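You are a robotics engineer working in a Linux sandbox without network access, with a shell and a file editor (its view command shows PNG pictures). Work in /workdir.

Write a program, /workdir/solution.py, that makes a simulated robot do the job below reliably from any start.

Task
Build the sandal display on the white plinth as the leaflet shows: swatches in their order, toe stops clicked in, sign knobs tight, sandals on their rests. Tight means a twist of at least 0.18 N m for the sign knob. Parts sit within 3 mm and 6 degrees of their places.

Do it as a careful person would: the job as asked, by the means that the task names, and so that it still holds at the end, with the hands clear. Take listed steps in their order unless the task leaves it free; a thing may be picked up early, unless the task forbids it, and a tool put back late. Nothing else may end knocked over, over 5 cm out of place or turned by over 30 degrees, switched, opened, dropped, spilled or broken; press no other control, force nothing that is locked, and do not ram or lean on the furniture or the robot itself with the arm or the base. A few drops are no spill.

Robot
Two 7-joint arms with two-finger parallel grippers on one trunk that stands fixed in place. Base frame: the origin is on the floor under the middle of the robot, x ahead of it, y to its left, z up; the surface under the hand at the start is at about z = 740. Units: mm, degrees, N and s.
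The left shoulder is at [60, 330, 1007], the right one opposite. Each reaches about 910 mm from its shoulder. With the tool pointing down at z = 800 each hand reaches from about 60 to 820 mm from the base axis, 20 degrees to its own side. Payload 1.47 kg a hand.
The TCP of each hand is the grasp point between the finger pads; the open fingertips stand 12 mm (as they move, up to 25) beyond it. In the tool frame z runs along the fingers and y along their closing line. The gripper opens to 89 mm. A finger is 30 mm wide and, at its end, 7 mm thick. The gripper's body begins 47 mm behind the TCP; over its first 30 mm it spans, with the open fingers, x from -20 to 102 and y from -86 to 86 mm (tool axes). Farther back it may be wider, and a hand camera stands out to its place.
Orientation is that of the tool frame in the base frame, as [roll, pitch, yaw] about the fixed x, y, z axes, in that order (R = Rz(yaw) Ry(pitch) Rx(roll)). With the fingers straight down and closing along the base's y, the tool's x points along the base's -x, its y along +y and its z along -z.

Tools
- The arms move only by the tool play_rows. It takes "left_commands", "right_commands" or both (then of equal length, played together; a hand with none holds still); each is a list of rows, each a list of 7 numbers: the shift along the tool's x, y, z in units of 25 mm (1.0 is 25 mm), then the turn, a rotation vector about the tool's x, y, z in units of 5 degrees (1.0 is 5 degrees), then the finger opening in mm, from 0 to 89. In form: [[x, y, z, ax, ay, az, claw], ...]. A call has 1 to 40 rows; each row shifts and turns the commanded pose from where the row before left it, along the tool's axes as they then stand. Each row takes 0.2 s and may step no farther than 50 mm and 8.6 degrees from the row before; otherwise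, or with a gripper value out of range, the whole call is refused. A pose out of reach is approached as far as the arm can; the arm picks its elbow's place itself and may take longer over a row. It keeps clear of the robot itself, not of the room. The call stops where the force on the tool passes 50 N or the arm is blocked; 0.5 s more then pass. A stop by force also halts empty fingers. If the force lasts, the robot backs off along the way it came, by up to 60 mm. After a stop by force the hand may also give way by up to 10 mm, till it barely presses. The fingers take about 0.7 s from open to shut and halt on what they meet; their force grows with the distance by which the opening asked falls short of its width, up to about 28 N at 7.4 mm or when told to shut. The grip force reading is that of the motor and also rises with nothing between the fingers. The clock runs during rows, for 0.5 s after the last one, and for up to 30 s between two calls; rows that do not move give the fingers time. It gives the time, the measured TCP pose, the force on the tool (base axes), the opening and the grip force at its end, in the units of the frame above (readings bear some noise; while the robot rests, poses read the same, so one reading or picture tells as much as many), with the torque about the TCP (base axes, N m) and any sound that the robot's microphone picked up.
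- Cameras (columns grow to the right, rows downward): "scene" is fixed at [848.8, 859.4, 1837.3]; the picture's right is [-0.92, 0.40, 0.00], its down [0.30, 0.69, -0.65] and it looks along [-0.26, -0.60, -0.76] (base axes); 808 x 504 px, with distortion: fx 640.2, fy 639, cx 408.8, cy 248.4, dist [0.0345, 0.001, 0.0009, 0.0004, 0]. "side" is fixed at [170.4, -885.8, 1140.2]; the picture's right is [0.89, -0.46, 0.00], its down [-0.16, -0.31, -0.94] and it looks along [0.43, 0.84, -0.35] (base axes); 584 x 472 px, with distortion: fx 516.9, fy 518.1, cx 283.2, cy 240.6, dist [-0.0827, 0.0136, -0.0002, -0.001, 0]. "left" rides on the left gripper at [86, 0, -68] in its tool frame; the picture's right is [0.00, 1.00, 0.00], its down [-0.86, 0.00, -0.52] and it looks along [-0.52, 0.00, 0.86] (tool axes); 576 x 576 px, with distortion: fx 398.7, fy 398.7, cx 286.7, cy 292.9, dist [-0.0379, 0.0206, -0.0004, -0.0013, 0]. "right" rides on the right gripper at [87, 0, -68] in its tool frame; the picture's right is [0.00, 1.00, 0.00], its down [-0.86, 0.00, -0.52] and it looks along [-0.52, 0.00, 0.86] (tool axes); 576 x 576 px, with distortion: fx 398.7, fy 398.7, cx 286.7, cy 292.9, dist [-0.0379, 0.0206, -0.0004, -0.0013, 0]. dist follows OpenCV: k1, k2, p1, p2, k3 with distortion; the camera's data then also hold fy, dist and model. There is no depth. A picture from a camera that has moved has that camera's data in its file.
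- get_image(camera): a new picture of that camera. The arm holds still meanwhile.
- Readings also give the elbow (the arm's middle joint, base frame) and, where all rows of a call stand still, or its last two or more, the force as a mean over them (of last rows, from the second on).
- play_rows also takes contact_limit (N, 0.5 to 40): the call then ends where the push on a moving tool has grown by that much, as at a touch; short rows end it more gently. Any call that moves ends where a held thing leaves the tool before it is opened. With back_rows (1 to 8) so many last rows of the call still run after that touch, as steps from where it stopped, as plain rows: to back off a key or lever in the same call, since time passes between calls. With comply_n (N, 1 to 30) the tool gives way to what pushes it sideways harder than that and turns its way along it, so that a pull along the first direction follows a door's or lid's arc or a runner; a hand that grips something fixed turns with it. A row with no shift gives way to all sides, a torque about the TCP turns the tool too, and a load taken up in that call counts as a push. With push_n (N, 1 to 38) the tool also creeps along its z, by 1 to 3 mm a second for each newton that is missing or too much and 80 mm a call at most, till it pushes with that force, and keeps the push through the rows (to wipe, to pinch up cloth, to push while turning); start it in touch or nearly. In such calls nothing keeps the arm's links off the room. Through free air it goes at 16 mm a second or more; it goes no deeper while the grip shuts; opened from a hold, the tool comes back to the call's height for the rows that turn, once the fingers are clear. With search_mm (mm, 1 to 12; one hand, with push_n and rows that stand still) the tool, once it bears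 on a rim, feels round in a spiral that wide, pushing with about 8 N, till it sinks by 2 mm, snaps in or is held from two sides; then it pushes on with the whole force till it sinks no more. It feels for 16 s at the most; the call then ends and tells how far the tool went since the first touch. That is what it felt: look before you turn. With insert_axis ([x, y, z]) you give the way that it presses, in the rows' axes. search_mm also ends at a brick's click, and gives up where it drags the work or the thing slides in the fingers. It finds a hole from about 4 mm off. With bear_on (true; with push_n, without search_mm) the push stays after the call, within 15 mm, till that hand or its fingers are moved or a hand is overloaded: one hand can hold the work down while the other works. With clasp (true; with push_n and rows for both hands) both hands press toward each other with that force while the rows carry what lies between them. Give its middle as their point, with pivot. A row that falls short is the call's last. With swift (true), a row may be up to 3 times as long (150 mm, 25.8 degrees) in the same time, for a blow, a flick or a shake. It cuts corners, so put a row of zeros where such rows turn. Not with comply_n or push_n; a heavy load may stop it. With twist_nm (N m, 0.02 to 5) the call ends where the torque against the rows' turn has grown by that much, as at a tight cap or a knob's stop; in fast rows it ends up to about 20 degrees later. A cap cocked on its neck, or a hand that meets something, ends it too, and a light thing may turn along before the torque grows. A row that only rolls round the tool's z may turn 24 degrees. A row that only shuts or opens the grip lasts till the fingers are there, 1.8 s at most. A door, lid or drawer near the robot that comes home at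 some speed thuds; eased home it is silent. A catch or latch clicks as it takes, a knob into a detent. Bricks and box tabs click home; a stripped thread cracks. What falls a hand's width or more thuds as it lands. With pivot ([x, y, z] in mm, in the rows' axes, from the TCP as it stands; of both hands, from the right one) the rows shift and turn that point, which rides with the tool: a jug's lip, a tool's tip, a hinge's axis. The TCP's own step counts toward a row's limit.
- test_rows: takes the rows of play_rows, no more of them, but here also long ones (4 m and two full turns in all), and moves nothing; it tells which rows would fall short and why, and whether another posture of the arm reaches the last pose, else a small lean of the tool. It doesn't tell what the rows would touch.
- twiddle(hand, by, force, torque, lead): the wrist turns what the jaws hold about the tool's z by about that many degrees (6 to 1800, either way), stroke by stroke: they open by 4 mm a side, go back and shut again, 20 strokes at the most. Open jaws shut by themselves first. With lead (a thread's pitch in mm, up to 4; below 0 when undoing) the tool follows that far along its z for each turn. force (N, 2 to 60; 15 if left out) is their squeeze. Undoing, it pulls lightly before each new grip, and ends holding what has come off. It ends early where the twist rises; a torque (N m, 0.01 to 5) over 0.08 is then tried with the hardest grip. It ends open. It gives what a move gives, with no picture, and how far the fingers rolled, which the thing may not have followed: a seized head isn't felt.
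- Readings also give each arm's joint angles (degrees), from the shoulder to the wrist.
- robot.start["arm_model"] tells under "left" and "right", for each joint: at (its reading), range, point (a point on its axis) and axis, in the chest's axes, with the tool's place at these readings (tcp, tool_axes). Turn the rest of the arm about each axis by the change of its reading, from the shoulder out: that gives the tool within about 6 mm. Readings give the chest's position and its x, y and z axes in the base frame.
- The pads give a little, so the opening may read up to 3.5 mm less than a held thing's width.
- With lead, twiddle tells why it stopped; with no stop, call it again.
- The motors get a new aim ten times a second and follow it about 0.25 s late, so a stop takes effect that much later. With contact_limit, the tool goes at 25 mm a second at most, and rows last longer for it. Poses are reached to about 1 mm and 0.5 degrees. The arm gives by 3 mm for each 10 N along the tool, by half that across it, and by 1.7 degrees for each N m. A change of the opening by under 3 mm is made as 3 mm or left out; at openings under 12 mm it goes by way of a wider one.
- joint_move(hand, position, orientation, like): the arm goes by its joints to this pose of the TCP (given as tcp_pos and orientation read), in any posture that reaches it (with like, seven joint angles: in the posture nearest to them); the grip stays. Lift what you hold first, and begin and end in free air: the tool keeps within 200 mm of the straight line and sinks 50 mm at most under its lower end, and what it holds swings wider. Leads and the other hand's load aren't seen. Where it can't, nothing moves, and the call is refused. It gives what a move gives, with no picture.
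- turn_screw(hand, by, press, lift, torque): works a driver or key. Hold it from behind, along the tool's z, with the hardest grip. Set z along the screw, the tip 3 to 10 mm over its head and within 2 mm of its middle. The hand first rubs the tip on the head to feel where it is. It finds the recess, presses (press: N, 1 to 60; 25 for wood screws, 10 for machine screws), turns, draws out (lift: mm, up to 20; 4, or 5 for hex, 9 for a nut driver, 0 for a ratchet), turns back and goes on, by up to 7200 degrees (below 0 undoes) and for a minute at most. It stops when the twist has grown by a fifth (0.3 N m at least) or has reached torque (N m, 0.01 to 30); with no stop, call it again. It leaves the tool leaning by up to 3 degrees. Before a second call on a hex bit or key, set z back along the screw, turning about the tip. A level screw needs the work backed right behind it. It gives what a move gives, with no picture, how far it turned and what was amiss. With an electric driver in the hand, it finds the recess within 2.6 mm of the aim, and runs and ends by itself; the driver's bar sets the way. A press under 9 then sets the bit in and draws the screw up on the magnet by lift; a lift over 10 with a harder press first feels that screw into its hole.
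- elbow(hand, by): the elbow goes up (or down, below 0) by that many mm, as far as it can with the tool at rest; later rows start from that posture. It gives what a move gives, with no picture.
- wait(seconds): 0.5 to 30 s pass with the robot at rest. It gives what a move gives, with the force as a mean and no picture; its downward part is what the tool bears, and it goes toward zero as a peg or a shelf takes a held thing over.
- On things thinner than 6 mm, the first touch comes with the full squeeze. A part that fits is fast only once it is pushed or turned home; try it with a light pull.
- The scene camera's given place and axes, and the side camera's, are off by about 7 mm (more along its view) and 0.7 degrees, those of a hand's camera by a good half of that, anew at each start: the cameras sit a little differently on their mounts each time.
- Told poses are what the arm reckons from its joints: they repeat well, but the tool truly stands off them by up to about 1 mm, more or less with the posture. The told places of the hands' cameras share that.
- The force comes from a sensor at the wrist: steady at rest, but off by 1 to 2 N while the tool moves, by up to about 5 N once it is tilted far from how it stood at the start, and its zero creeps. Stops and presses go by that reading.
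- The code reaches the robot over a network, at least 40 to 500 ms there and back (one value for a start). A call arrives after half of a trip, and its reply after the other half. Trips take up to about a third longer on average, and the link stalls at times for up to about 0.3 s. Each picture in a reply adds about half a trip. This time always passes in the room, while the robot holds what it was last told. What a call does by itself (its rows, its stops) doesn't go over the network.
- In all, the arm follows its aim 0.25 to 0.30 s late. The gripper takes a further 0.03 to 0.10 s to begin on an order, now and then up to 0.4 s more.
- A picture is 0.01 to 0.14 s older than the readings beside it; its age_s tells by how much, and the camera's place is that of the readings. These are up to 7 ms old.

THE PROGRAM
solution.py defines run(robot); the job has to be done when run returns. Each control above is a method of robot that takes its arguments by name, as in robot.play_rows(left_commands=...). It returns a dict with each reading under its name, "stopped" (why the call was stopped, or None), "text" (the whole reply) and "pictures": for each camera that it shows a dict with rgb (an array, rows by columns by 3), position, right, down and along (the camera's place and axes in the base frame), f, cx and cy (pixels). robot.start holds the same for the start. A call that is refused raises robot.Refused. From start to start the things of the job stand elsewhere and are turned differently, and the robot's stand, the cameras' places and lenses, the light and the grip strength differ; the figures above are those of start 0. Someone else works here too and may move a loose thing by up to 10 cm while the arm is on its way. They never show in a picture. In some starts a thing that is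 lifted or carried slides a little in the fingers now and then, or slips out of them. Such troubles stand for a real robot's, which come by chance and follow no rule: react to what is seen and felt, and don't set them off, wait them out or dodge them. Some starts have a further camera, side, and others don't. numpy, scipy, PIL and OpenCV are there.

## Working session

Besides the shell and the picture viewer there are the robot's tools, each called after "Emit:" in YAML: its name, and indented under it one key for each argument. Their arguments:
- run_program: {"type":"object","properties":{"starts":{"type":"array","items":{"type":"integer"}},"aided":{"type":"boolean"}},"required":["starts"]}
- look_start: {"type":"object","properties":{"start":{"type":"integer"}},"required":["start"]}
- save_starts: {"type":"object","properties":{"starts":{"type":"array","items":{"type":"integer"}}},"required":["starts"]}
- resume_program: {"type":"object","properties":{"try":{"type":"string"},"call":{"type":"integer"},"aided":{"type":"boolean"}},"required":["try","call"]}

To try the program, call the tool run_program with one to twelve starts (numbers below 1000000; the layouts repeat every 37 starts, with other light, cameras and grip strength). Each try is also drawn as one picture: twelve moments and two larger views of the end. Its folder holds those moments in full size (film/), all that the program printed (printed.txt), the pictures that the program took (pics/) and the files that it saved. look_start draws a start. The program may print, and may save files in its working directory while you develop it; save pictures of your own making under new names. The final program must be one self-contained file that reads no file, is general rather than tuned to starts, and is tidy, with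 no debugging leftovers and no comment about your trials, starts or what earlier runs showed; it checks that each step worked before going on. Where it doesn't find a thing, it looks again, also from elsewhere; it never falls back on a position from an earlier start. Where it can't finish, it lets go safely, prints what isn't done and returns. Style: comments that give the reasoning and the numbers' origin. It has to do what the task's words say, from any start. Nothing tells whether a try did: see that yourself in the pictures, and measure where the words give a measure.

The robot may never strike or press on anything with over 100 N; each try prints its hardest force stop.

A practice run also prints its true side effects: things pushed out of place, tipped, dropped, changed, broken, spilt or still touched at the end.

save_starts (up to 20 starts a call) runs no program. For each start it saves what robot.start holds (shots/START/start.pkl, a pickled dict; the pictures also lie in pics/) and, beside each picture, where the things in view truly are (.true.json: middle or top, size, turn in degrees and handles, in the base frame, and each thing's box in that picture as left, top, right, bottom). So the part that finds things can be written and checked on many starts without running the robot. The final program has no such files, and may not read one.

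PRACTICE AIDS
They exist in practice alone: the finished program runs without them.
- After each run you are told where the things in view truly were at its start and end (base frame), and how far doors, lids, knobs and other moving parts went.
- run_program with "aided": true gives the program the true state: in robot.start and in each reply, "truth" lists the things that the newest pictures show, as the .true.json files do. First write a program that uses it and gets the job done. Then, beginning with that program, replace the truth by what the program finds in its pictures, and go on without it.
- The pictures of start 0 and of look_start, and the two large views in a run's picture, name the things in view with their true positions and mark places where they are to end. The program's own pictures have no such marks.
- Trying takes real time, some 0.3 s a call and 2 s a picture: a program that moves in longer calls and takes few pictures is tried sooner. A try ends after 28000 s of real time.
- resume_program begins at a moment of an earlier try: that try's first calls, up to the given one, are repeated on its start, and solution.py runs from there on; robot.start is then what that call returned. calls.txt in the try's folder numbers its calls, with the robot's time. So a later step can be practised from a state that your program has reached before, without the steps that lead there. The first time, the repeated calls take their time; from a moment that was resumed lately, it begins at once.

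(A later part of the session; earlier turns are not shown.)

```bash
cd /workdir && ls -la . src dev && cat mk.sh && wc -l src/* && cat src/a_geometry.py
```

```text
.:
total 100
drwxr-xr-x 10 agent agent  4096 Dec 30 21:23 .
drwxr-xr-x 22 root  root   4096 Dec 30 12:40 ..
drwxr-xr-x  2 agent agent  4096 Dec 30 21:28 __pycache__
drwxr-xr-x  2 agent agent  4096 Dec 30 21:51 dev
-rwxr-xr-x  1 agent agent   176 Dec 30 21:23 mk.sh
drwxr-xr-x  2 agent agent  4096 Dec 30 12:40 pics
drwxr-xr-x 32 agent agent  4096 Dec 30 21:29 runs
drwxr-xr-x 42 agent agent  4096 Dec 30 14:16 shots
-rw-r--r--  1 agent agent 56580 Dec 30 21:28 solution.py
drwxr-xr-x  2 agent agent  4096 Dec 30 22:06 src
drwxr-xr-x  3 agent agent  4096 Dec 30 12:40 start0
drwxr-xr-x  2 agent agent  4096 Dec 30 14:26 v

dev:
total 44
drwxr-xr-x  2 agent agent 4096 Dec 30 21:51 .
drwxr-xr-x 10 agent agent 4096 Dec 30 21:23 ..
-rw-r--r--  1 agent agent 2043 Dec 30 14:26 ba.py
-rw-r--r--  1 agent agent 1254 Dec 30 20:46 exp.py
-rw-r--r--  1 agent agent 2335 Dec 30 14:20 geo.py
-rw-r--r--  1 agent agent 2805 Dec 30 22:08 lib.py
-rw-r--r--  1 agent agent 1990 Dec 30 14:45 meas.py
-rw-r--r--  1 agent agent 4355 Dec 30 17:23 mini.py
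-rw-r--r--  1 agent agent 1681 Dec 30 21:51 opt.py
-rw-r--r--  1 agent agent 1719 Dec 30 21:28 run_survey.py

src:
total 104
drwxr-xr-x  2 agent agent  4096 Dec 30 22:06 .
drwxr-xr-x 10 agent agent  4096 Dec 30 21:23 ..
-rw-r--r--  1 agent agent  5343 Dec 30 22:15 a_geometry.py
-rw-r--r--  1 agent agent 12301 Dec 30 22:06 b_models.py
-rw-r--r--  1 agent agent 17564 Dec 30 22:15 c_vision.py
-rw-r--r--  1 agent agent  5008 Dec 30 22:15 d_body.py
-rw-r--r--  1 agent agent 10993 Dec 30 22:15 e_arm.py
-rw-r--r--  1 agent agent 10997 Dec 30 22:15 f_parts.py
-rw-r--r--  1 agent agent 18461 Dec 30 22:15 h_bench.py
#!/bin/bash
# mk.sh [extra dev file]: build solution.py
cd /workdir; cat src/[a-y]_*.py ${1:-src/z_run.py} > solution.py; python -m py_compile solution.py && wc -l solution.py
  147 src/a_geometry.py
  245 src/b_models.py
  318 src/c_vision.py
   97 src/d_body.py
  237 src/e_arm.py
  224 src/f_parts.py
  342 src/h_bench.py
 1610 total
import cv2
import numpy as np
from scipy.optimize import linear_sum_assignment
from scipy.spatial import ConvexHull
from scipy.spatial.transform import Rotation

# ----------------------------------------------------------------------------------------------
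# Geometry. Poses are 4x4 matrices in mm; most helpers also take stacks of them.
# ----------------------------------------------------------------------------------------------

X, Y, Z = np.eye(3)


def unit(v):
    v = np.asarray(v, float)
    return v / np.maximum(np.linalg.norm(v, axis=-1, keepdims=True), 1e-9)


def wrap(degrees):
    return (degrees + 180.0) % 360.0 - 180.0


def angle(a, b):
    return np.degrees(np.arccos(np.clip((unit(a) * unit(b)).sum(-1), -1, 1)))


def spin(vector):
    """Rotation matrix of a rotation vector in degrees."""
    return Rotation.from_rotvec(np.asarray(vector, float), degrees=True).as_matrix()


def spin_of(R):
    return Rotation.from_matrix(R).as_rotvec(degrees=True)


def pose(p=(0, 0, 0), R=np.eye(3)):
    p, R = np.asarray(p, float), np.asarray(R, float)
    T = np.zeros(np.broadcast_shapes(p.shape[:-1], R.shape[:-2]) + (4, 4))
    T[..., :3, :3], T[..., :3, 3], T[..., 3, 3] = R, p, 1
    return T


def inverse(T):
    return np.linalg.inv(T)


def apply(T, points):
    return np.asarray(points, float) @ T[:3, :3].T + T[:3, 3]


def shifted(T, by):
    return pose(T[..., :3, 3] + by, T[..., :3, :3])


def turned(T, R, about):
    """T after the rotation R about a point, both given in the base frame."""
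    return pose(about + R @ (T[:3, 3] - about), R @ T[:3, :3])


def swing(a, b):
    """Rotation vector of the shortest turn that takes direction a to direction b."""
    return unit(np.cross(a, b)) * np.asarray(angle(a, b))[..., None]


def yaw_of(T):
    return np.degrees(np.arctan2(T[..., 1, 0], T[..., 0, 0]))


def box(x, y, z, frame=np.eye(4)):
    """A list of one box, from its ranges in a frame. A box is 5 rows: middle, half sizes, axes."""
    limits = np.sort(np.array([x, y, z], float), axis=1)
    half = (limits[:, 1] - limits[:, 0]) / 2
    return np.array([[apply(frame, limits.mean(1)), half, *frame[:3, :3].T]])


def drum(radius, z):
    """Four boxes whose union is the octagon round an upright cylinder."""
    side = radius * np.tan(np.pi / 8)
    return np.vstack([box((-radius, radius), (-side, side), z, pose(R=spin(Z * a)))
                      for a in (0, 45, 90, 135)])


def moved(boxes, T):
    """The boxes at pose T; a stack of n poses gives n lists."""
    out = boxes @ np.swapaxes(T[..., None, :3, :3], -1, -2)
    out[..., 0, :] += T[..., None, :3, 3]
    out[..., 1, :] = boxes[:, 1]
    return out


def grown(boxes, by):
    out = boxes.copy()
    out[..., 1, :] = np.maximum(out[..., 1, :] + by, 0.05)
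    return out


def corners(boxes):
    signs = np.array([[x, y, z] for x in (-1, 1) for y in (-1, 1) for z in (-1, 1)])
    return boxes[:, None, 0] + (signs * boxes[:, None, 1]) @ boxes[:, 2:]


def box_gaps(a, b):
    """Gap between paired boxes by their 15 separating axes; below 0 they overlap."""
    R = a[:, 2:] @ np.swapaxes(b[:, 2:], 1, 2)
    t = np.einsum('nij,nj->ni', a[:, 2:], b[:, 0] - a[:, 0])
    size, ha, hb = np.abs(R), a[:, 1], b[:, 1]
    faces_a = np.abs(t) - ha - np.einsum('nij,nj->ni', size, hb)
    faces_b = np.abs(np.einsum('nij,ni->nj', R, t)) - hb - np.einsum('nij,ni->nj', size, ha)
    i, j = [1, 2, 0], [2, 0, 1]
    edges = (np.abs(t[:, j, None] * R[:, i] - t[:, i, None] * R[:, j])
             - ha[:, i, None] * size[:, j] - ha[:, j, None] * size[:, i]
             - hb[:, None, i] * size[:, :, j] - hb[:, None, j] * size[:, :, i])
    sine = np.sqrt(np.maximum(1 - R * R, 1e-9))
    edges = np.where(sine > 0.05, edges / sine, -np.inf)
    return np.maximum(np.maximum(faces_a.max(1), faces_b.max(1)), edges.max((1, 2)))


def clearance(movers, obstacles, cap=25.0):
    """For each of n lists of boxes, its least gap to the obstacles, counted up to cap."""
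    out = np.full(len(movers), float(cap))
    if not len(movers) or not len(obstacles):
        return out
    flat = movers.reshape(-1, 5, 3)
    span, reach = (np.einsum('ni,nij->nj', b[:, 1], np.abs(b[:, 2:])) for b in (flat, obstacles))
    near = np.ones((len(flat), len(obstacles)), bool)
    for k in range(3):
        near &= np.abs(flat[:, None, 0, k] - obstacles[:, 0, k]) < span[:, None, k] + reach[:, k] + cap
    i, j = np.nonzero(near)
    for at in range(0, len(i), 50000):
        part = slice(at, at + 50000)
        np.minimum.at(out, i[part] // movers.shape[1], box_gaps(flat[i[part]], obstacles[j[part]]))
    return out


def ray_lengths(origins, directions, boxes):
    """How many times its direction vector each ray runs till it meets a box (inf if never)."""
    if not len(boxes):
        return np.full(len(directions), np.inf)
    axes = boxes[:, 2:].reshape(-1, 3).T
    start = (np.atleast_2d(origins) @ axes).reshape(-1, len(boxes), 3)
    start = start - np.einsum('kij,kj->ki', boxes[:, 2:], boxes[:, 0])
    step = (directions @ axes).reshape(-1, len(boxes), 3)
    step = np.where(np.abs(step) < 1e-9, 1e-9, step)
    middle, half = -start / step, boxes[:, 1] / np.abs(step)
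    enter, leave = (middle - half).max(2), (middle + half).min(2)
    return np.where((enter < leave) & (leave > 0), np.maximum(enter, 0), np.inf).min(1)
```

```bash
cd /workdir && cat src/b_models.py
```

```text
# ----------------------------------------------------------------------------------------------
# Models of the kit. All sizes are the parts' own, measured in close-up pictures and by touch.
# A part's frame has its origin in the middle of its foot and z up, as it sits in the display.
# ----------------------------------------------------------------------------------------------


def ring(radius, z, at=(0, 0), count=24):
    a = np.arange(count) * 2 * np.pi / count
    return np.c_[at[0] + radius * np.cos(a), at[1] + radius * np.sin(a), np.full(count, z)]


def oblong(x, y, z, at=(0, 0)):
    """The corners, counter-clockwise, of a level rectangle with the half sizes x and y."""
    return np.array([[at[0] + i * x, at[1] + j * y, z] for i, j in ((1, -1), (1, 1), (-1, 1), (-1, -1))])


def hull_planes(points):
    return np.unique(ConvexHull(points).equations.round(4), axis=0)


class Solid:
    """A body stretched over a stack of outlines, as edges with the faces to either side."""

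    def __init__(self, outlines, colour=None):
        v = np.array(outlines, float)
        after = np.roll(v, -1, axis=1)
        side = unit(np.cross(after[1:] - v[:-1], v[1:] - after[:-1]))
        caps = [np.tile(unit(np.cross(v[k], after[k]).sum(0)) * sign, (1, v.shape[1], 1))
                for k, sign in ((0, -1), (-1, 1))]
        faces = np.vstack([caps[0], side, caps[1]])
        groups = ((v, v[:-1]), (after, v[1:]), (faces[:-1], side), (faces[1:], np.roll(side, 1, axis=1)))
        self.start, self.end, self.face_a, self.face_b = (np.vstack(g).reshape(-1, 3) for g in groups)
        self.sharp = angle(self.face_a, self.face_b) > 50
        self.colour, self.hole = colour, False
        self.planes = hull_planes(v.reshape(-1, 3))            # what lies behind these is hidden


class Band(Solid):
    """A strap: an arch between two outlines. It is open, so its rims count as outlines on its face."""

    def __init__(self, first, second, colour):
        super().__init__([first, second], colour)
        count = len(first)
        near, far = slice(0, count), slice(count, 2 * count)
        self.face_a[near], self.face_b[far] = self.face_b[near], self.face_a[far]
        self.start[far], self.end[far] = self.end[far].copy(), self.start[far].copy()
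        for name in ('start', 'end', 'face_a', 'face_b', 'sharp'):
            setattr(self, name, np.delete(getattr(self, name), [count - 1, 2 * count - 1], axis=0))


class Mark:
    """An outline on a face, counter-clockwise as seen from outside: a hole's rim, for one."""

    def __init__(self, outline, colour=None):
        self.start = np.array(outline, float)
        self.end = np.roll(self.start, -1, axis=0)
        self.face_a = self.face_b = np.tile(unit(np.cross(self.start, self.end).sum(0)), (len(self.start), 1))
        self.sharp = np.ones(len(self.start), bool)
        self.colour, self.hole, self.planes = colour, colour is None, None


def turned_solid(profile, colour):
    return Solid([ring(radius, z) for radius, z in profile], colour)


def block(x, y, z, colour=None, at=(0, 0)):
    return Solid([oblong(x, y, z[0], at), oblong(x, y, z[1], at)], colour)


class Shape:
    """What the cameras match (points along the edges) and what the planner avoids (boxes)."""

    def __init__(self, pieces, boxes, spacing=2.5):
        self.pieces, self.boxes = pieces, boxes
        rows = []
        for index, piece in enumerate(pieces):
            for a, b, *faces, sharp in zip(piece.start, piece.end, piece.face_a, piece.face_b, piece.sharp):
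                count = max(1, round(np.linalg.norm(b - a) / spacing))
                rows += [[*(a + (b - a) * (k + 0.5) / count), *((b - a) / count), *faces[0], *faces[1],
                          sharp, piece.hole, index] for k in range(count)]
        rows = np.array(rows)
        self.points, self.steps, self.face_a, self.face_b = np.split(rows[:, :12], 4, axis=1)
        self.sharp, self.hole, self.piece = rows[:, 12] > 0, rows[:, 13] > 0, rows[:, 14].astype(int)
        self.mark = self.sharp & (self.face_a == self.face_b).all(1)
        self.vertices = np.vstack([piece.start for piece in pieces])
        self.middle = (self.vertices.min(0) + self.vertices.max(0)) / 2
        self.size = np.ptp(self.vertices, axis=0)


# The kit's frame lies in the middle of the plinth's top, x away from the robot, y to its left.
BOARD_Z, TABLE_Z = -16.0, -25.0
BOARD_X, BOARD_Y = (-169.0, 189.0), (-439.0, 439.0)
WELLS = [(59.5 - 46 * k, 122.3) for k in range(5)]            # from far to near
RECESS = (-132.0, -114.0)
POST_Y, POLE_X, POLE_Y = 50.0, 138.5, 118.0
RACK_Y, PEG_Y = 410.0, 325.0
SEAT_DEPTH = 8.0                                              # of the wells and the recess


def plinth_shape():
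    pieces = [block(155, 145, (BOARD_Z, 0), 'white'), Mark(oblong(12.4, 25.4, 0, RECESS))]
    pieces += [Mark(ring(13.4, 0, well)) for well in WELLS]
    for side in (1, -1):
        pieces += [Mark(oblong(8.3, 8.3, 22.5, (0, side * POST_Y))),
                   Mark(oblong(6.3, 6.3, 27, (POLE_X, side * POLE_Y)))]
    return Shape(pieces, box((-155, 155), (-145, 145), (-40, 0)), spacing=4)


def fixture_boxes():
    """Table, board, plinth with its sockets, and the racks and stands that the parts come in."""
    boxes = [box((-600, 900), (-1200, 1200), (-100, TABLE_Z)), box(BOARD_X, BOARD_Y, (-40, BOARD_Z)),
             box((-155, 155), (-145, 145), (-40, 0)),
             box((143.5, 151), (240, 369), (-40, -2)), box((166, 173.5), (240, 369), (-40, -2)),
             box((-157, -133), (378, 436), (-40, -2))]
    for side in (1, -1):
        for x, y, half, top in ((0, POST_Y, 12, 22.5), (POLE_X, POLE_Y, 10, 27),
                                (-9.5, PEG_Y, 14, -4), (-9.5, PEG_Y, 4.5, 12)):
            boxes.append(box((x - half, x + half), (side * y - half, side * y + half), (-40, top)))
        boxes.append(box((-59, 99), (side * RACK_Y - 16, side * RACK_Y + 16), (-40, 6)))
    return np.vstack(boxes)


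def floor_height(x, y):
    """Height of table, board or plinth at places in the kit's frame."""
    on_board = (x > BOARD_X[0]) & (x < BOARD_X[1]) & (y > BOARD_Y[0]) & (y < BOARD_Y[1])
    return np.select([(np.abs(x) < 155) & (np.abs(y) < 145), on_board], [0.0, BOARD_Z], TABLE_Z)


def swatch_shape(colour):
    """A drum with a chamfered foot and a domed top."""
    profile = [(11.5, 0), (12.85, 1.3), (12.85, 19.5), (11.7, 22.2), (8.85, 23.2), (3.2, 23.9)]
    return Shape([turned_solid(profile, colour)], drum(13, (0, 24)), spacing=1.5)


def holder_shape():
    return Shape([block(11.8, 24.8, (0, 26), 'black'), Mark(oblong(1.3, 22.5, 26))],
                 box((-12, 12), (-25, 25), (0, 26)))


def ticket_shape():
    return Shape([block(1, 22, (0, 42), 'yellow')], box((-1, 1), (-22, 22), (0, 42)))


def post_shape(height):
    return Shape([block(8, 8, (0, height)), block(4.5, 4.5, (height, height + 18))],
                 np.vstack([box((-8, 8), (-8, 8), (0, height)), box((-4.5, 4.5), (-4.5, 4.5), (height, height + 18))]))


def pole_shape():
    rod = Solid([ring(2.5, z, count=12) for z in (134, 205)])
    return Shape([block(6, 6, (0, 134)), rod],
                 np.vstack([box((-6, 6), (-6, 6), (0, 134)), box((-2.5, 2.5), (-2.5, 2.5), (134, 205))]), spacing=4)


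REST_SLOPE, REST_KINK = 10.4, -115.0


def rest_top(x):
    """Height of a rest's top over the foot of its boss: a slope that ends in a level toe."""
    return 26.0 + np.maximum(x, REST_KINK) * np.tan(np.radians(REST_SLOPE))


TOE_HOLE = np.array([-127.0, 0.0, rest_top(-127.0)])


def rest_shape():
    def on_top(outline, by=0.0):
        return np.c_[outline[:, :2], rest_top(outline[:, 0]) + by]

    corner = ring(22, 0, count=20)
    outline = np.vstack([corner[:6] + (78.2, 5, 0), (REST_KINK, 27, 0), corner[5:11] + (-118.4, 5, 0),
                         corner[10:16] + (-118.4, -5, 0), (REST_KINK, -27, 0),
                         corner[[15, 16, 17, 18, 19, 0]] + (78.2, -5, 0)])
    plate = Solid([on_top(outline, -8.2), on_top(outline)], 'brown')
    plate.planes = hull_planes(plate.start[plate.start[:, 0] >= REST_KINK])
    pieces = [plate, block(15.5, 15.5, (0, 15), 'brown'),
              Mark(on_top(oblong(5, 5, 0))), Mark(on_top(ring(3.1, 0, TOE_HOLE, 12)))]
    boxes = [box((-118, 102), (-27, 27), (-8, 0), pose((0, 0, rest_top(0)), spin(Y * -REST_SLOPE))),
             box((-140, -112), (-27, 27), (TOE_HOLE[2] - 8, TOE_HOLE[2])), box((-15.5, 15.5), (-15.5, 15.5), (0, 20))]
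    return Shape(pieces, np.vstack(boxes), spacing=4)


def stop_shape():
    """The origin is at the shoulder, which comes to lie on the rest; the pin points down."""
    profile = [(6.35, 0), (6.35, 21.5), (5.6, 23.3), (4, 24)]
    return Shape([turned_solid(profile, 'brass'), turned_solid([(2.2, -8.5), (2.9, -6), (2.9, 0)], 'brass')],
                 np.vstack([drum(6.35, (0, 24)), box((-3, 3), (-3, 3), (-8.5, 0))]), spacing=1.5)


def sign_shape():
    holes = [Mark(ring(3.5, 56, (0, side * POLE_Y), 12)) for side in (1, -1)]
    holes += [Mark(ring(3.5, 0, (0, side * POLE_Y), 12)[::-1]) for side in (1, -1)]
    return Shape([block(7, 132, (0, 56), 'teal')] + holes, box((-7, 7), (-132, 132), (0, 56)), spacing=5)


def knob_shape():
    pieces = [turned_solid([(13.3, 6), (13.3, 19.4), (12.7, 20)], 'black'), turned_solid([(7.5, 0), (7.5, 6)], 'black'),
              Mark(ring(3.1, 20, count=12)), Mark(ring(3.1, 0, count=12)[::-1])]
    return Shape(pieces, np.vstack([drum(13.4, (6, 20)), drum(7.5, (0, 6))]), spacing=2)


# The left sandal's insole, counter-clockwise from the toe's tip, and its height along x.
INSOLE = np.array([(-113, -9), (-110, -17.5), (-102.5, -25.5), (-91.5, -31), (-77, -34.5), (-61, -36.5), (-44, -35.5),
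                   (-31, -32.5), (-16, -27), (-1, -22), (17, -20.5), (34, -22), (54, -25), (90, -24.5), (101, -19),
                   (108.5, -11.5), (112, -0.5), (108.5, 12), (99.5, 18.5), (87, 23), (49, 27), (14, 30.5), (-1, 32),
                   (-21, 35), (-41, 36.5), (-61, 35), (-77, 31), (-92, 23.5), (-103, 14.5), (-111, 2)])
INSOLE_HEIGHT = ((-112, -60, 20, 112), (11, 8, 13.4, 16))
# The edges of its two straps: x at the inner foot, x at the outer foot, y of both feet, height.
STRAPS = np.array([[(-74.4, -69.5, -37.1, 35.4, 34.2), (-42.9, -37.5, -37, 35.8, 40.4)],
                   [(-25.8, -23.6, -23.5, 33.3, 46.7), (10.5, 13, -23.7, 33.2, 51)]])


def sandal_shape(side):
    """The sandal of the left rest (side 1) or its mirror image for the right one (side -1)."""
    def mirrored(outline):
        return (outline * (1, side, 1))[::side]

    def arch(x_in, x_out, y_in, y_out, height):
        a = np.radians(np.linspace(0, 180, 15))
        across = (1 + np.sign(np.cos(a)) * np.abs(np.cos(a)) ** 0.83) / 2
        return mirrored(np.c_[x_in + (x_out - x_in) * across, y_in + (y_out - y_in) * across,
                              14 + (height - 14) * np.abs(np.sin(a)) ** 0.83])

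    pieces = [Mark(mirrored(np.c_[INSOLE, np.interp(INSOLE[:, 0], *INSOLE_HEIGHT)]), 'tan')]
    pieces += [Band(arch(*front), arch(*back), 'white') for front, back in STRAPS]
    boxes = [box(x, np.multiply(y, side), z) for x, y, z in (
        ((-115, -92), (-33, 25), (0, 11)), ((-92, -20), (-39, 39), (0, 11)), ((-20, 14), (-29, 36), (0, 14)),
        ((14, 115), (-27, 31), (0, 16)), ((-74, -37), (-37, 36), (11, 40)), ((-26, 13), (-24, 33), (11, 51)))]
    return Shape(pieces, np.vstack(boxes), spacing=4)


def on_leaflet(across, up):
    """Points of the leaflet's face, from shares of its 424 x 302 mm; it leans back by 28.5 degrees."""
    across, up = np.broadcast_arrays(across, up)
    return np.c_[302 * up * np.sin(np.radians(28.5)), 424 * (0.5 - across), 302 * up * np.cos(np.radians(28.5))]


def leaflet_shape():
    """Its edge, the dark plan "from above" and some of the frames round its steps."""
    pieces = [Mark(on_leaflet((left, right, right, left), (low, low, high, high))) for left, right, low, high in (
        (0.714, 0.866, 0.045, 0.272), (0, 1, 0, 1), (0.023, 0.215, 0.027, 0.9), (0.407, 0.6, 0.321, 0.9),
        (0.6, 0.978, 0.027, 0.321), (0.023, 0.791, 0.611, 0.9))]
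    for piece in pieces[1:]:
        piece.hole = False
    return Shape(pieces, box((0, 150), (-212, 212), (0, 302), pose(R=spin(Y * 28.5))), spacing=8)
```

```bash
cd /workdir && cat src/c_vision.py
```

```text
# ----------------------------------------------------------------------------------------------
# Seeing. A part is placed by pulling its model's edges onto the edges in one or more pictures.
# ----------------------------------------------------------------------------------------------


class Seat:
    """What is learnt about one hand: its arm's offset, its camera's true seat and colour cast."""

    def __init__(self):
        self.offset, self.mount, self.white = np.zeros(3), np.eye(4), np.ones(3, np.float32)


class View:
    """One picture of a hand camera, with the camera's pose and the part that the fingers hide."""

    def __init__(self, picture, told_tool, opening, seat):
        axes = np.array([picture[key] for key in ('right', 'down', 'along')], float).T
        self.told = pose(picture['position'], Rotation.from_matrix(axes).as_matrix())
        self.told_tool, self.opening, self.seat = told_tool, opening, seat
        self.focal = np.array([picture['f'], picture.get('fy', picture['f'])])
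        self.centre = np.array([picture['cx'], picture['cy']])
        self.dist = np.array(picture.get('dist', np.zeros(5)), float)
        self.rgb = cv2.GaussianBlur(np.ascontiguousarray(picture['rgb']), (0, 0), 0.7)
        self.others = np.zeros((0, 5, 3))
        self.update()

    def update(self):
        self.tool = shifted(self.told_tool, self.seat.offset)
        self.camera = shifted(self.told, self.seat.offset) @ self.seat.mount
        self.eye = self.camera[:3, 3]
        self.maps = {}
        self.open = np.ones(self.rgb.shape[:2], np.uint8)
        palm = box((-24, 24), (-53, 53), (-56, -46))
        for points in corners(moved(grown(np.vstack([finger_boxes(self.opening), palm]), 1.0), self.tool)):
            if self.local(points)[:, 2].min() > 15:
                cv2.fillConvexPoly(self.open, cv2.convexHull(self.project(points).round().astype(np.int32)), 0)

    def local(self, points):
        return (points - self.eye) @ self.camera[:3, :3]

    def project(self, points):
        q = self.local(np.asarray(points, float))
        xy = np.clip(q[..., :2] / np.maximum(q[..., 2:], 1.0), -3, 3)
        x, y = xy[..., 0], xy[..., 1]
        k1, k2, p1, p2, k3 = self.dist
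        r = np.minimum(x * x + y * y, 1.5)         # the lens model holds only inside the picture
        scale = 1 + r * (k1 + r * (k2 + r * k3))
        return self.centre + self.focal * np.stack([x * scale + 2 * p1 * x * y + p2 * (r + 2 * x * x),
                                                    y * scale + 2 * p2 * x * y + p1 * (r + 2 * y * y)], -1)

    def rays(self, pixels):
        lens = np.array([[self.focal[0], 0, self.centre[0]], [0, self.focal[1], self.centre[1]], [0, 0, 1]])
        flat = cv2.undistortPoints(np.asarray(pixels, float).reshape(-1, 1, 2), lens, self.dist)[:, 0]
        return unit(np.c_[flat, np.ones(len(flat))] @ self.camera[:3, :3].T)

    def sample(self, image, pixels):
        return cv2.remap(image, pixels.astype(np.float32), None, cv2.INTER_LINEAR, borderMode=cv2.BORDER_REPLICATE)

    def shows(self, points, obstacles=()):
        """Which points lie in the picture, hidden neither by the fingers nor by the boxes."""
        pixels = self.project(points)
        ok = (self.local(points)[:, 2] > 30) & ((pixels > 4) & (pixels < np.array(self.open.shape[::-1]) - 5)).all(1)
        ok[ok] = self.open[pixels[ok, 1].astype(int), pixels[ok, 0].astype(int)] > 0
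        for boxes in (obstacles, self.others):
            if len(boxes) and ok.any():
                ok[ok] = ray_lengths(self.eye, points[ok] - self.eye, boxes) > 1
        return ok

    def picture(self):
        if 'picture' not in self.maps:
            self.maps['picture'] = self.rgb.astype(np.float32)
        return self.maps['picture']

    def colour(self, name):
        """For each pixel, from 0 to 1, how well it goes with one of the kit's colours."""
        if name not in self.maps:
            self.maps[name] = colour_map(self.picture() / self.seat.white, name)
        return self.maps[name]


def ramp(value, zero, one):
    return np.clip((value - zero) / (one - zero), 0, 1).astype(np.float32)


def colour_map(rgb, name):
    """The kit's colours lie well apart in u = log(r/g) and w = log(g/b), whatever the exposure.

    The board is at (0.13, 0.26), the racks at (0.23, 0.32), table and plinth at (0, 0)."""
    r, g, b = np.moveaxis(np.log(rgb + 6), 2, 0)
    u, w = r - g, g - b
    if name in ('black', 'white'):
        small = cv2.medianBlur(cv2.resize(g, None, fx=0.125, fy=0.125, interpolation=cv2.INTER_AREA), 3)
        bright = cv2.resize(cv2.blur(cv2.dilate(small, np.ones((17, 17))), (9, 9)), g.shape[::-1])
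        if name == 'white':
            return ramp(np.abs(u + w), 0.3, 0.14) * ramp(np.abs(u), 0.16, 0.08) * ramp(g - bright, -1.2, -0.8)
        tint = 0.22 * ramp(g - bright, -1.0, -2.0)           # dark faces take on the board's colour
        return (ramp(g - bright, -0.3, -0.65) * ramp(np.abs(u + w) - 1.5 * tint, 0.3, 0.16)
                * ramp(np.abs(u) - tint, 0.2, 0.1))
    return {'blue': lambda: ramp(w, -0.13, -0.26) * ramp(u, 0.0, -0.12),
            'teal': lambda: ramp(u, -0.12, -0.28) * ramp(np.abs(w), 0.32, 0.2),
            'green': lambda: ramp(u, 0.0, -0.12) * ramp(w, 0.18, 0.3),
            'red': lambda: ramp(u - w, 0.18, 0.36),
            'yellow': lambda: ramp(w - 2.2 * u, -0.05, 0.2) * ramp(w, 0.42, 0.65) * ramp(u, -0.02, 0.06),
            'brass': lambda: ramp(w - 1.7 * u, 0.05, 0.3) * ramp(w, 0.42, 0.7) * ramp(u, -0.02, 0.06),
            'tan': lambda: ramp(u, 0.27, 0.37) * ramp(w - u, -0.02, 0.1) * ramp(w - 2 * u, 0.15, 0.0),
            'brown': lambda: ramp(u - 0.5 * w, 0.09, 0.15) * ramp(w - u, 0.18, 0.06) * ramp(u - w, 0.36, 0.22),
            }[name]()


def visible_edges(shape, T, view, obstacles):
    """The model's edge points that a view shows, with their pixels and outward normals."""
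    eye = apply(inverse(T), view.eye)
    sight = eye - shape.points
    front_a, front_b = ((face * sight).sum(1) > 0 for face in (shape.face_a, shape.face_b))
    outline = front_a ^ front_b
    # A crease is told from the outline only where neither of its faces is seen at a graze.
    square_on = np.minimum((shape.face_a * unit(sight)).sum(1), (shape.face_b * unit(sight)).sum(1)) > 0.15
    index = np.nonzero(outline | (square_on & shape.sharp))[0]
    for k, piece in enumerate(shape.pieces):
        if piece.planes is not None and len(shape.pieces) > 1:
            depth = shape.points[index] @ piece.planes[:, :3].T + piece.planes[:, 3] + 0.2
            rate = sight[index] @ piece.planes[:, :3].T + 1e-9
            enter = np.where(rate < 0, -depth / rate, 0).max(1)
            leave = np.where(rate > 0, -depth / rate, 1).min(1)
            index = index[(enter >= leave) | (shape.piece[index] == k)]
    index = index[view.shows(apply(T, shape.points[index]), obstacles)]
    points, steps = apply(T, shape.points[index]), shape.steps[index] @ T[:3, :3].T
    pixels = view.project(points)
    along = view.project(points + steps / 2) - view.project(points - steps / 2)
    normals = unit(along[:, ::-1] * (1, -1))
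    outward = np.where(shape.mark[index, None], np.cross(shape.steps, shape.face_a)[index],
                       (shape.face_a + shape.face_b)[index])
    flip = ((view.project(points + unit(outward) @ T[:3, :3].T) - pixels) * normals).sum(1) < 0
    normals[flip] *= -1
    return index, points, pixels, normals, np.linalg.norm(along, axis=1), (outline | shape.mark)[index]


class Match:
    """For each visible edge point of a model, the likeliest edge in the picture within reach."""

    def __init__(self, shape, T, view, obstacles, reach):
        index, self.points, self.pixels, self.normals, length, outline = visible_edges(shape, T, view, obstacles)
        self.index, self.length = index, length * np.where(outline, 1.0, 0.4)
        if not len(index):
            self.offset = self.strength = np.zeros(0)
            self.slope = np.zeros((0, 3))
            return
        span = int(np.ceil(reach)) + 1
        steps = np.arange(-span - 4, span + 5)
        line = self.pixels[:, None] + steps[:, None] * self.normals[:, None]
        beside = self.normals[:, None, ::-1] * (1.3, -1.3)
        rgb = sum(view.sample(view.picture(), line + k * beside) for k in (-1, 0, 1)) / 3

        def at(values, by):
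            return values[:, 4 + by:values.shape[1] - 4 + by]

        step = at(rgb, 1) - at(rgb, -1)
        rise = np.linalg.norm(step, axis=2)
        # Contrast relative to the brightness there; the 25 keeps grain in the dark from counting.
        contrast = rise / (np.linalg.norm(at(rgb, 2) + at(rgb, -2), axis=2) / 2 + 25)
        score = contrast ** 2 / (contrast ** 2 + 0.07 ** 2)
        score[shape.hole[index]] *= step[shape.hole[index]].sum(2) > 0         # holes are darker inside
        for k, piece in enumerate(shape.pieces):
            mine = shape.piece[index] == k
            if piece.colour and mine.any():
                member = view.sample(view.colour(piece.colour), line[mine])
                inside, outside = ((at(member, 2 * s) + at(member, 4 * s)) / 2 for s in (-1, 1))
                score[mine] *= (0.1 + 0.9 * inside) * np.where(outline[mine, None], 1 - 0.7 * outside,
                                                               0.1 + 0.9 * outside)
        before, here, after = rise[:, :-2], rise[:, 1:-1], rise[:, 2:]
        score = score[:, 1:-1] * (here >= before) * (here > after)
        place = steps[5:-5] + 0.5 * (before - after) / np.minimum(before + after - 2 * here, -1e-6)
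        best = np.arange(len(index)), (score * np.exp(-(steps[5:-5] / (reach + 1)) ** 2)).argmax(1)
        self.strength = score[best]
        self.offset = np.where(self.strength > 0, place[best], 0)
        # How many pixels the edge moves along its normal for each mm that the point moves.
        q, scaled = view.local(self.points), self.normals * view.focal
        slope = np.c_[scaled, -(scaled * q[:, :2]).sum(1) / q[:, 2]] / q[:, 2:]
        self.slope = slope @ view.camera[:3, :3].T

    def weights(self):
        """Neighbouring points err alike, so a view counts as 30 independent ones at most."""
        return self.strength * self.length / max(self.length.sum() / 30, 6.0)

    def by_motion(self, about):
        """Pixels per mm of shift and per degree of turn about a point, in the base frame."""
        return np.c_[self.slope, np.radians(np.cross(self.points - about, self.slope))]

    def support(self, only=slice(None), width=1.2):
        """The length, in pixels, of the model's edges that the picture bears out."""
        return (self.length * self.strength * np.exp(-0.5 * (self.offset / width) ** 2))[only].sum()


def robust_step(J, offsets, weights, prior, drift, scale):
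    """Least squares that disregard stray matches, with a prior that pulls drift back to zero."""
    step = np.zeros(J.shape[1])
    for width in (2 * scale, scale, scale):
        w = weights / (1 + ((offsets - J @ step) / width) ** 2) ** 2
        step = np.linalg.solve(J.T @ (J * w[:, None]) + np.diag(prior), J.T @ (w * offsets) - prior * drift)
    return step


# How far a first guess may be off: mm along and degrees about x, y and z.
ON_SURFACE = np.array([20, 20, 0.02, 0.02, 0.02, 20])
ANY_POSE = np.array([20, 20, 10, 20, 20, 20])


def fit(shape, T, views, obstacles, doubt=ANY_POSE, reaches=(12, 8, 5, 3, 2, 2), axes=np.eye(3)):
    """The pose near T that suits the views, the share of its edges found, and their length."""
    drift, frame = np.zeros(6), np.kron(np.eye(2), axes)
    obstacles = [between(view.eye, apply(T, shape.middle), shape.size.max(), obstacles) for view in views]
    for reach in reaches:
        about = apply(T, shape.middle)
        matches = [Match(shape, T, view, boxes, reach) for view, boxes in zip(views, obstacles)]
        step = robust_step(np.vstack([m.by_motion(about) for m in matches]) @ frame,
                           np.hstack([m.offset for m in matches]), np.hstack([m.weights() for m in matches]),
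                           1.0 / np.square(doubt), drift, 0.6 + reach / 3)
        drift += step
        step = frame @ step
        T = shifted(turned(T, spin(step[3:]), about), step[:3])
    matches = [Match(shape, T, view, boxes, 2) for view, boxes in zip(views, obstacles)]
    length = sum(m.length.sum() for m in matches)
    return T, sum(m.support() for m in matches) / (length + 20), length


def between(eye, point, size, boxes):
    """Those of the boxes that may hide something of this size at the point."""
    if not len(boxes):
        return boxes
    z = unit(point - eye)
    x = unit(np.cross(z, X if abs(z[0]) < 0.9 else Y))
    half = size / 2 + 20
    beam = box((-half, half), (-half, half), (0, np.linalg.norm(point - eye) + half),
               pose(eye, np.c_[x, np.cross(z, x), z]))
    return grown(boxes[box_gaps(np.repeat(beam, len(boxes), 0), boxes) < 0], -0.8)


def find_plinth(plinth, views, height):
    """Coarse pose of the plinth: a pale rectangle with a rim of warm-coloured board round it.

    Floor and table can pass for that, so the wells and sockets must be seen in it as well."""
    guesses, cell = [], 3.0
    u, v = np.meshgrid(np.arange(100, 1000, cell), np.arange(-500, 500, cell), indexing='ij')
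    for yaw in range(-12, 13, 3):
        frame = pose((0, 0, height), spin(Z * yaw))
        points = apply(frame, np.c_[u.ravel(), v.ravel(), np.zeros(u.size)])
        total, seen = np.zeros(u.shape), np.zeros(u.shape)
        for view in views:
            rgb = view.sample(view.picture(), view.project(points).reshape(*u.shape, 2)) + 6
            shown = view.shows(points).reshape(u.shape)
            total += np.log(rgb[..., 0] / rgb[..., 2]) * shown
            seen += shown

        def band(x, y, at=(0, 0)):
            size = (int(y / cell) | 1, int(x / cell) | 1)
            sums = [np.roll(cv2.blur(a, size), [-round(s / cell) for s in at], (0, 1)) for a in (total, seen)]
            return np.where(sums[1] > 0.3, sums[0] / (sums[1] + 1e-6), np.nan)

        inside = band(300, 280)
        rims = [band(9, 280, (s * 163, 0)) for s in (1, -1)] + [band(300, 9, (0, s * 153)) for s in (1, -1)]
        contrast = np.nan_to_num(np.array(rims) - inside)
        score = (contrast.mean(0) + contrast.min(0)) / 2
        for _ in range(3):
            i, j = np.unravel_index(score.argmax(), score.shape)
            guesses.append((score[i, j], frame @ pose((u[i, j], v[i, j], 0))))
            score[np.hypot(u - u[i, j], v - v[i, j]) < 60] = 0
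    tried = []
    for _, guess in sorted(guesses, key=lambda entry: -entry[0]):
        if len(tried) < 5 and all(np.linalg.norm((guess - T)[:3, 3]) > 40 for T in tried):
            tried.append(guess)
            for view in views:
                T = fit(plinth, guess, [view], (), (20, 20, 10, 1, 1, 5), (20, 12, 8, 5, 3, 2))[0]
                match = Match(plinth, T, view, (), 2)
                holes = plinth.hole[match.index]
                if match.support(only=holes) > max(150, 0.35 * match.length[holes].sum()):
                    return pose((*T[:2, 3], height), spin(Z * yaw_of(T)))
    return None


def calibrate(plinth, kit, views, obstacles, height_known):
    """Fit the plinth's pose and the seats of the cameras that took the views, all together.

    Returns the pose and, for each view, the share of the plinth's edges that was found."""
    seats = list({id(view.seat): view.seat for view in views}.values())
    # The plinth lies level. As stated, a camera's seat is off by some 4 mm and 0.4 degrees and
    # an arm by about 1 mm. Turning hands tell all of these apart, except for the height.
    free = 0.01 if height_known else 1.0
    doubt = np.array([30, 30, 10 * free, 0.05, 0.05, 5] + [6, 6, 6, 0.6, 0.6, 0.6, 1, 1, free] * len(seats))
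    drift = np.zeros(len(doubt))
    for reach in (5, 3, 2, 2) if height_known else (22, 16, 12, 8, 5, 3, 2):
        matches = [Match(plinth, kit, view, grown(moved(obstacles, kit), -0.8), reach) for view in views]
        rows = []
        for view, match in zip(views, matches):
            J, at = np.zeros((len(match.offset), len(doubt))), 6 + 9 * seats.index(view.seat)
            J[:, :6] = match.by_motion(kit[:3, 3])
            J[:, at:at + 6] = -match.by_motion(view.eye) @ np.kron(np.eye(2), view.camera[:3, :3])
            J[:, at + 6:at + 9] = -match.slope
            rows.append(J)
        step = robust_step(np.vstack(rows), np.hstack([m.offset for m in matches]),
                           np.hstack([m.weights() for m in matches]), 1.0 / doubt ** 2, drift, 0.8 + reach / 3)
        drift += step
        kit = pose(kit[:3, 3] + step[:3], spin(step[3:6]) @ kit[:3, :3])
        for seat, change in zip(seats, step[6:].reshape(-1, 9)):
            seat.mount = seat.mount @ pose(change[:3], spin(change[3:6]))
            seat.offset = seat.offset + change[6:]
        for view in views:
            view.update()
    return kit, [m.support() / (m.length.sum() + 20) for m in matches]


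def white_of(views, kit):
    """A camera's colour cast, from the plinth's white top."""
    grid = np.mgrid[-100:101:10, -90:91:10, 0:1].reshape(3, -1).T
    points = apply(kit, grid)
    rgb = np.vstack([view.sample(view.picture(), view.project(points)[None])[0, view.shows(points)] for view in views])
    rgb = rgb[rgb.max(1) <= max(245, np.percentile(rgb.max(1), 20))]          # clipped pixels have no cast
    return np.median(rgb / rgb[:, 1:2], axis=0).astype(np.float32)
```

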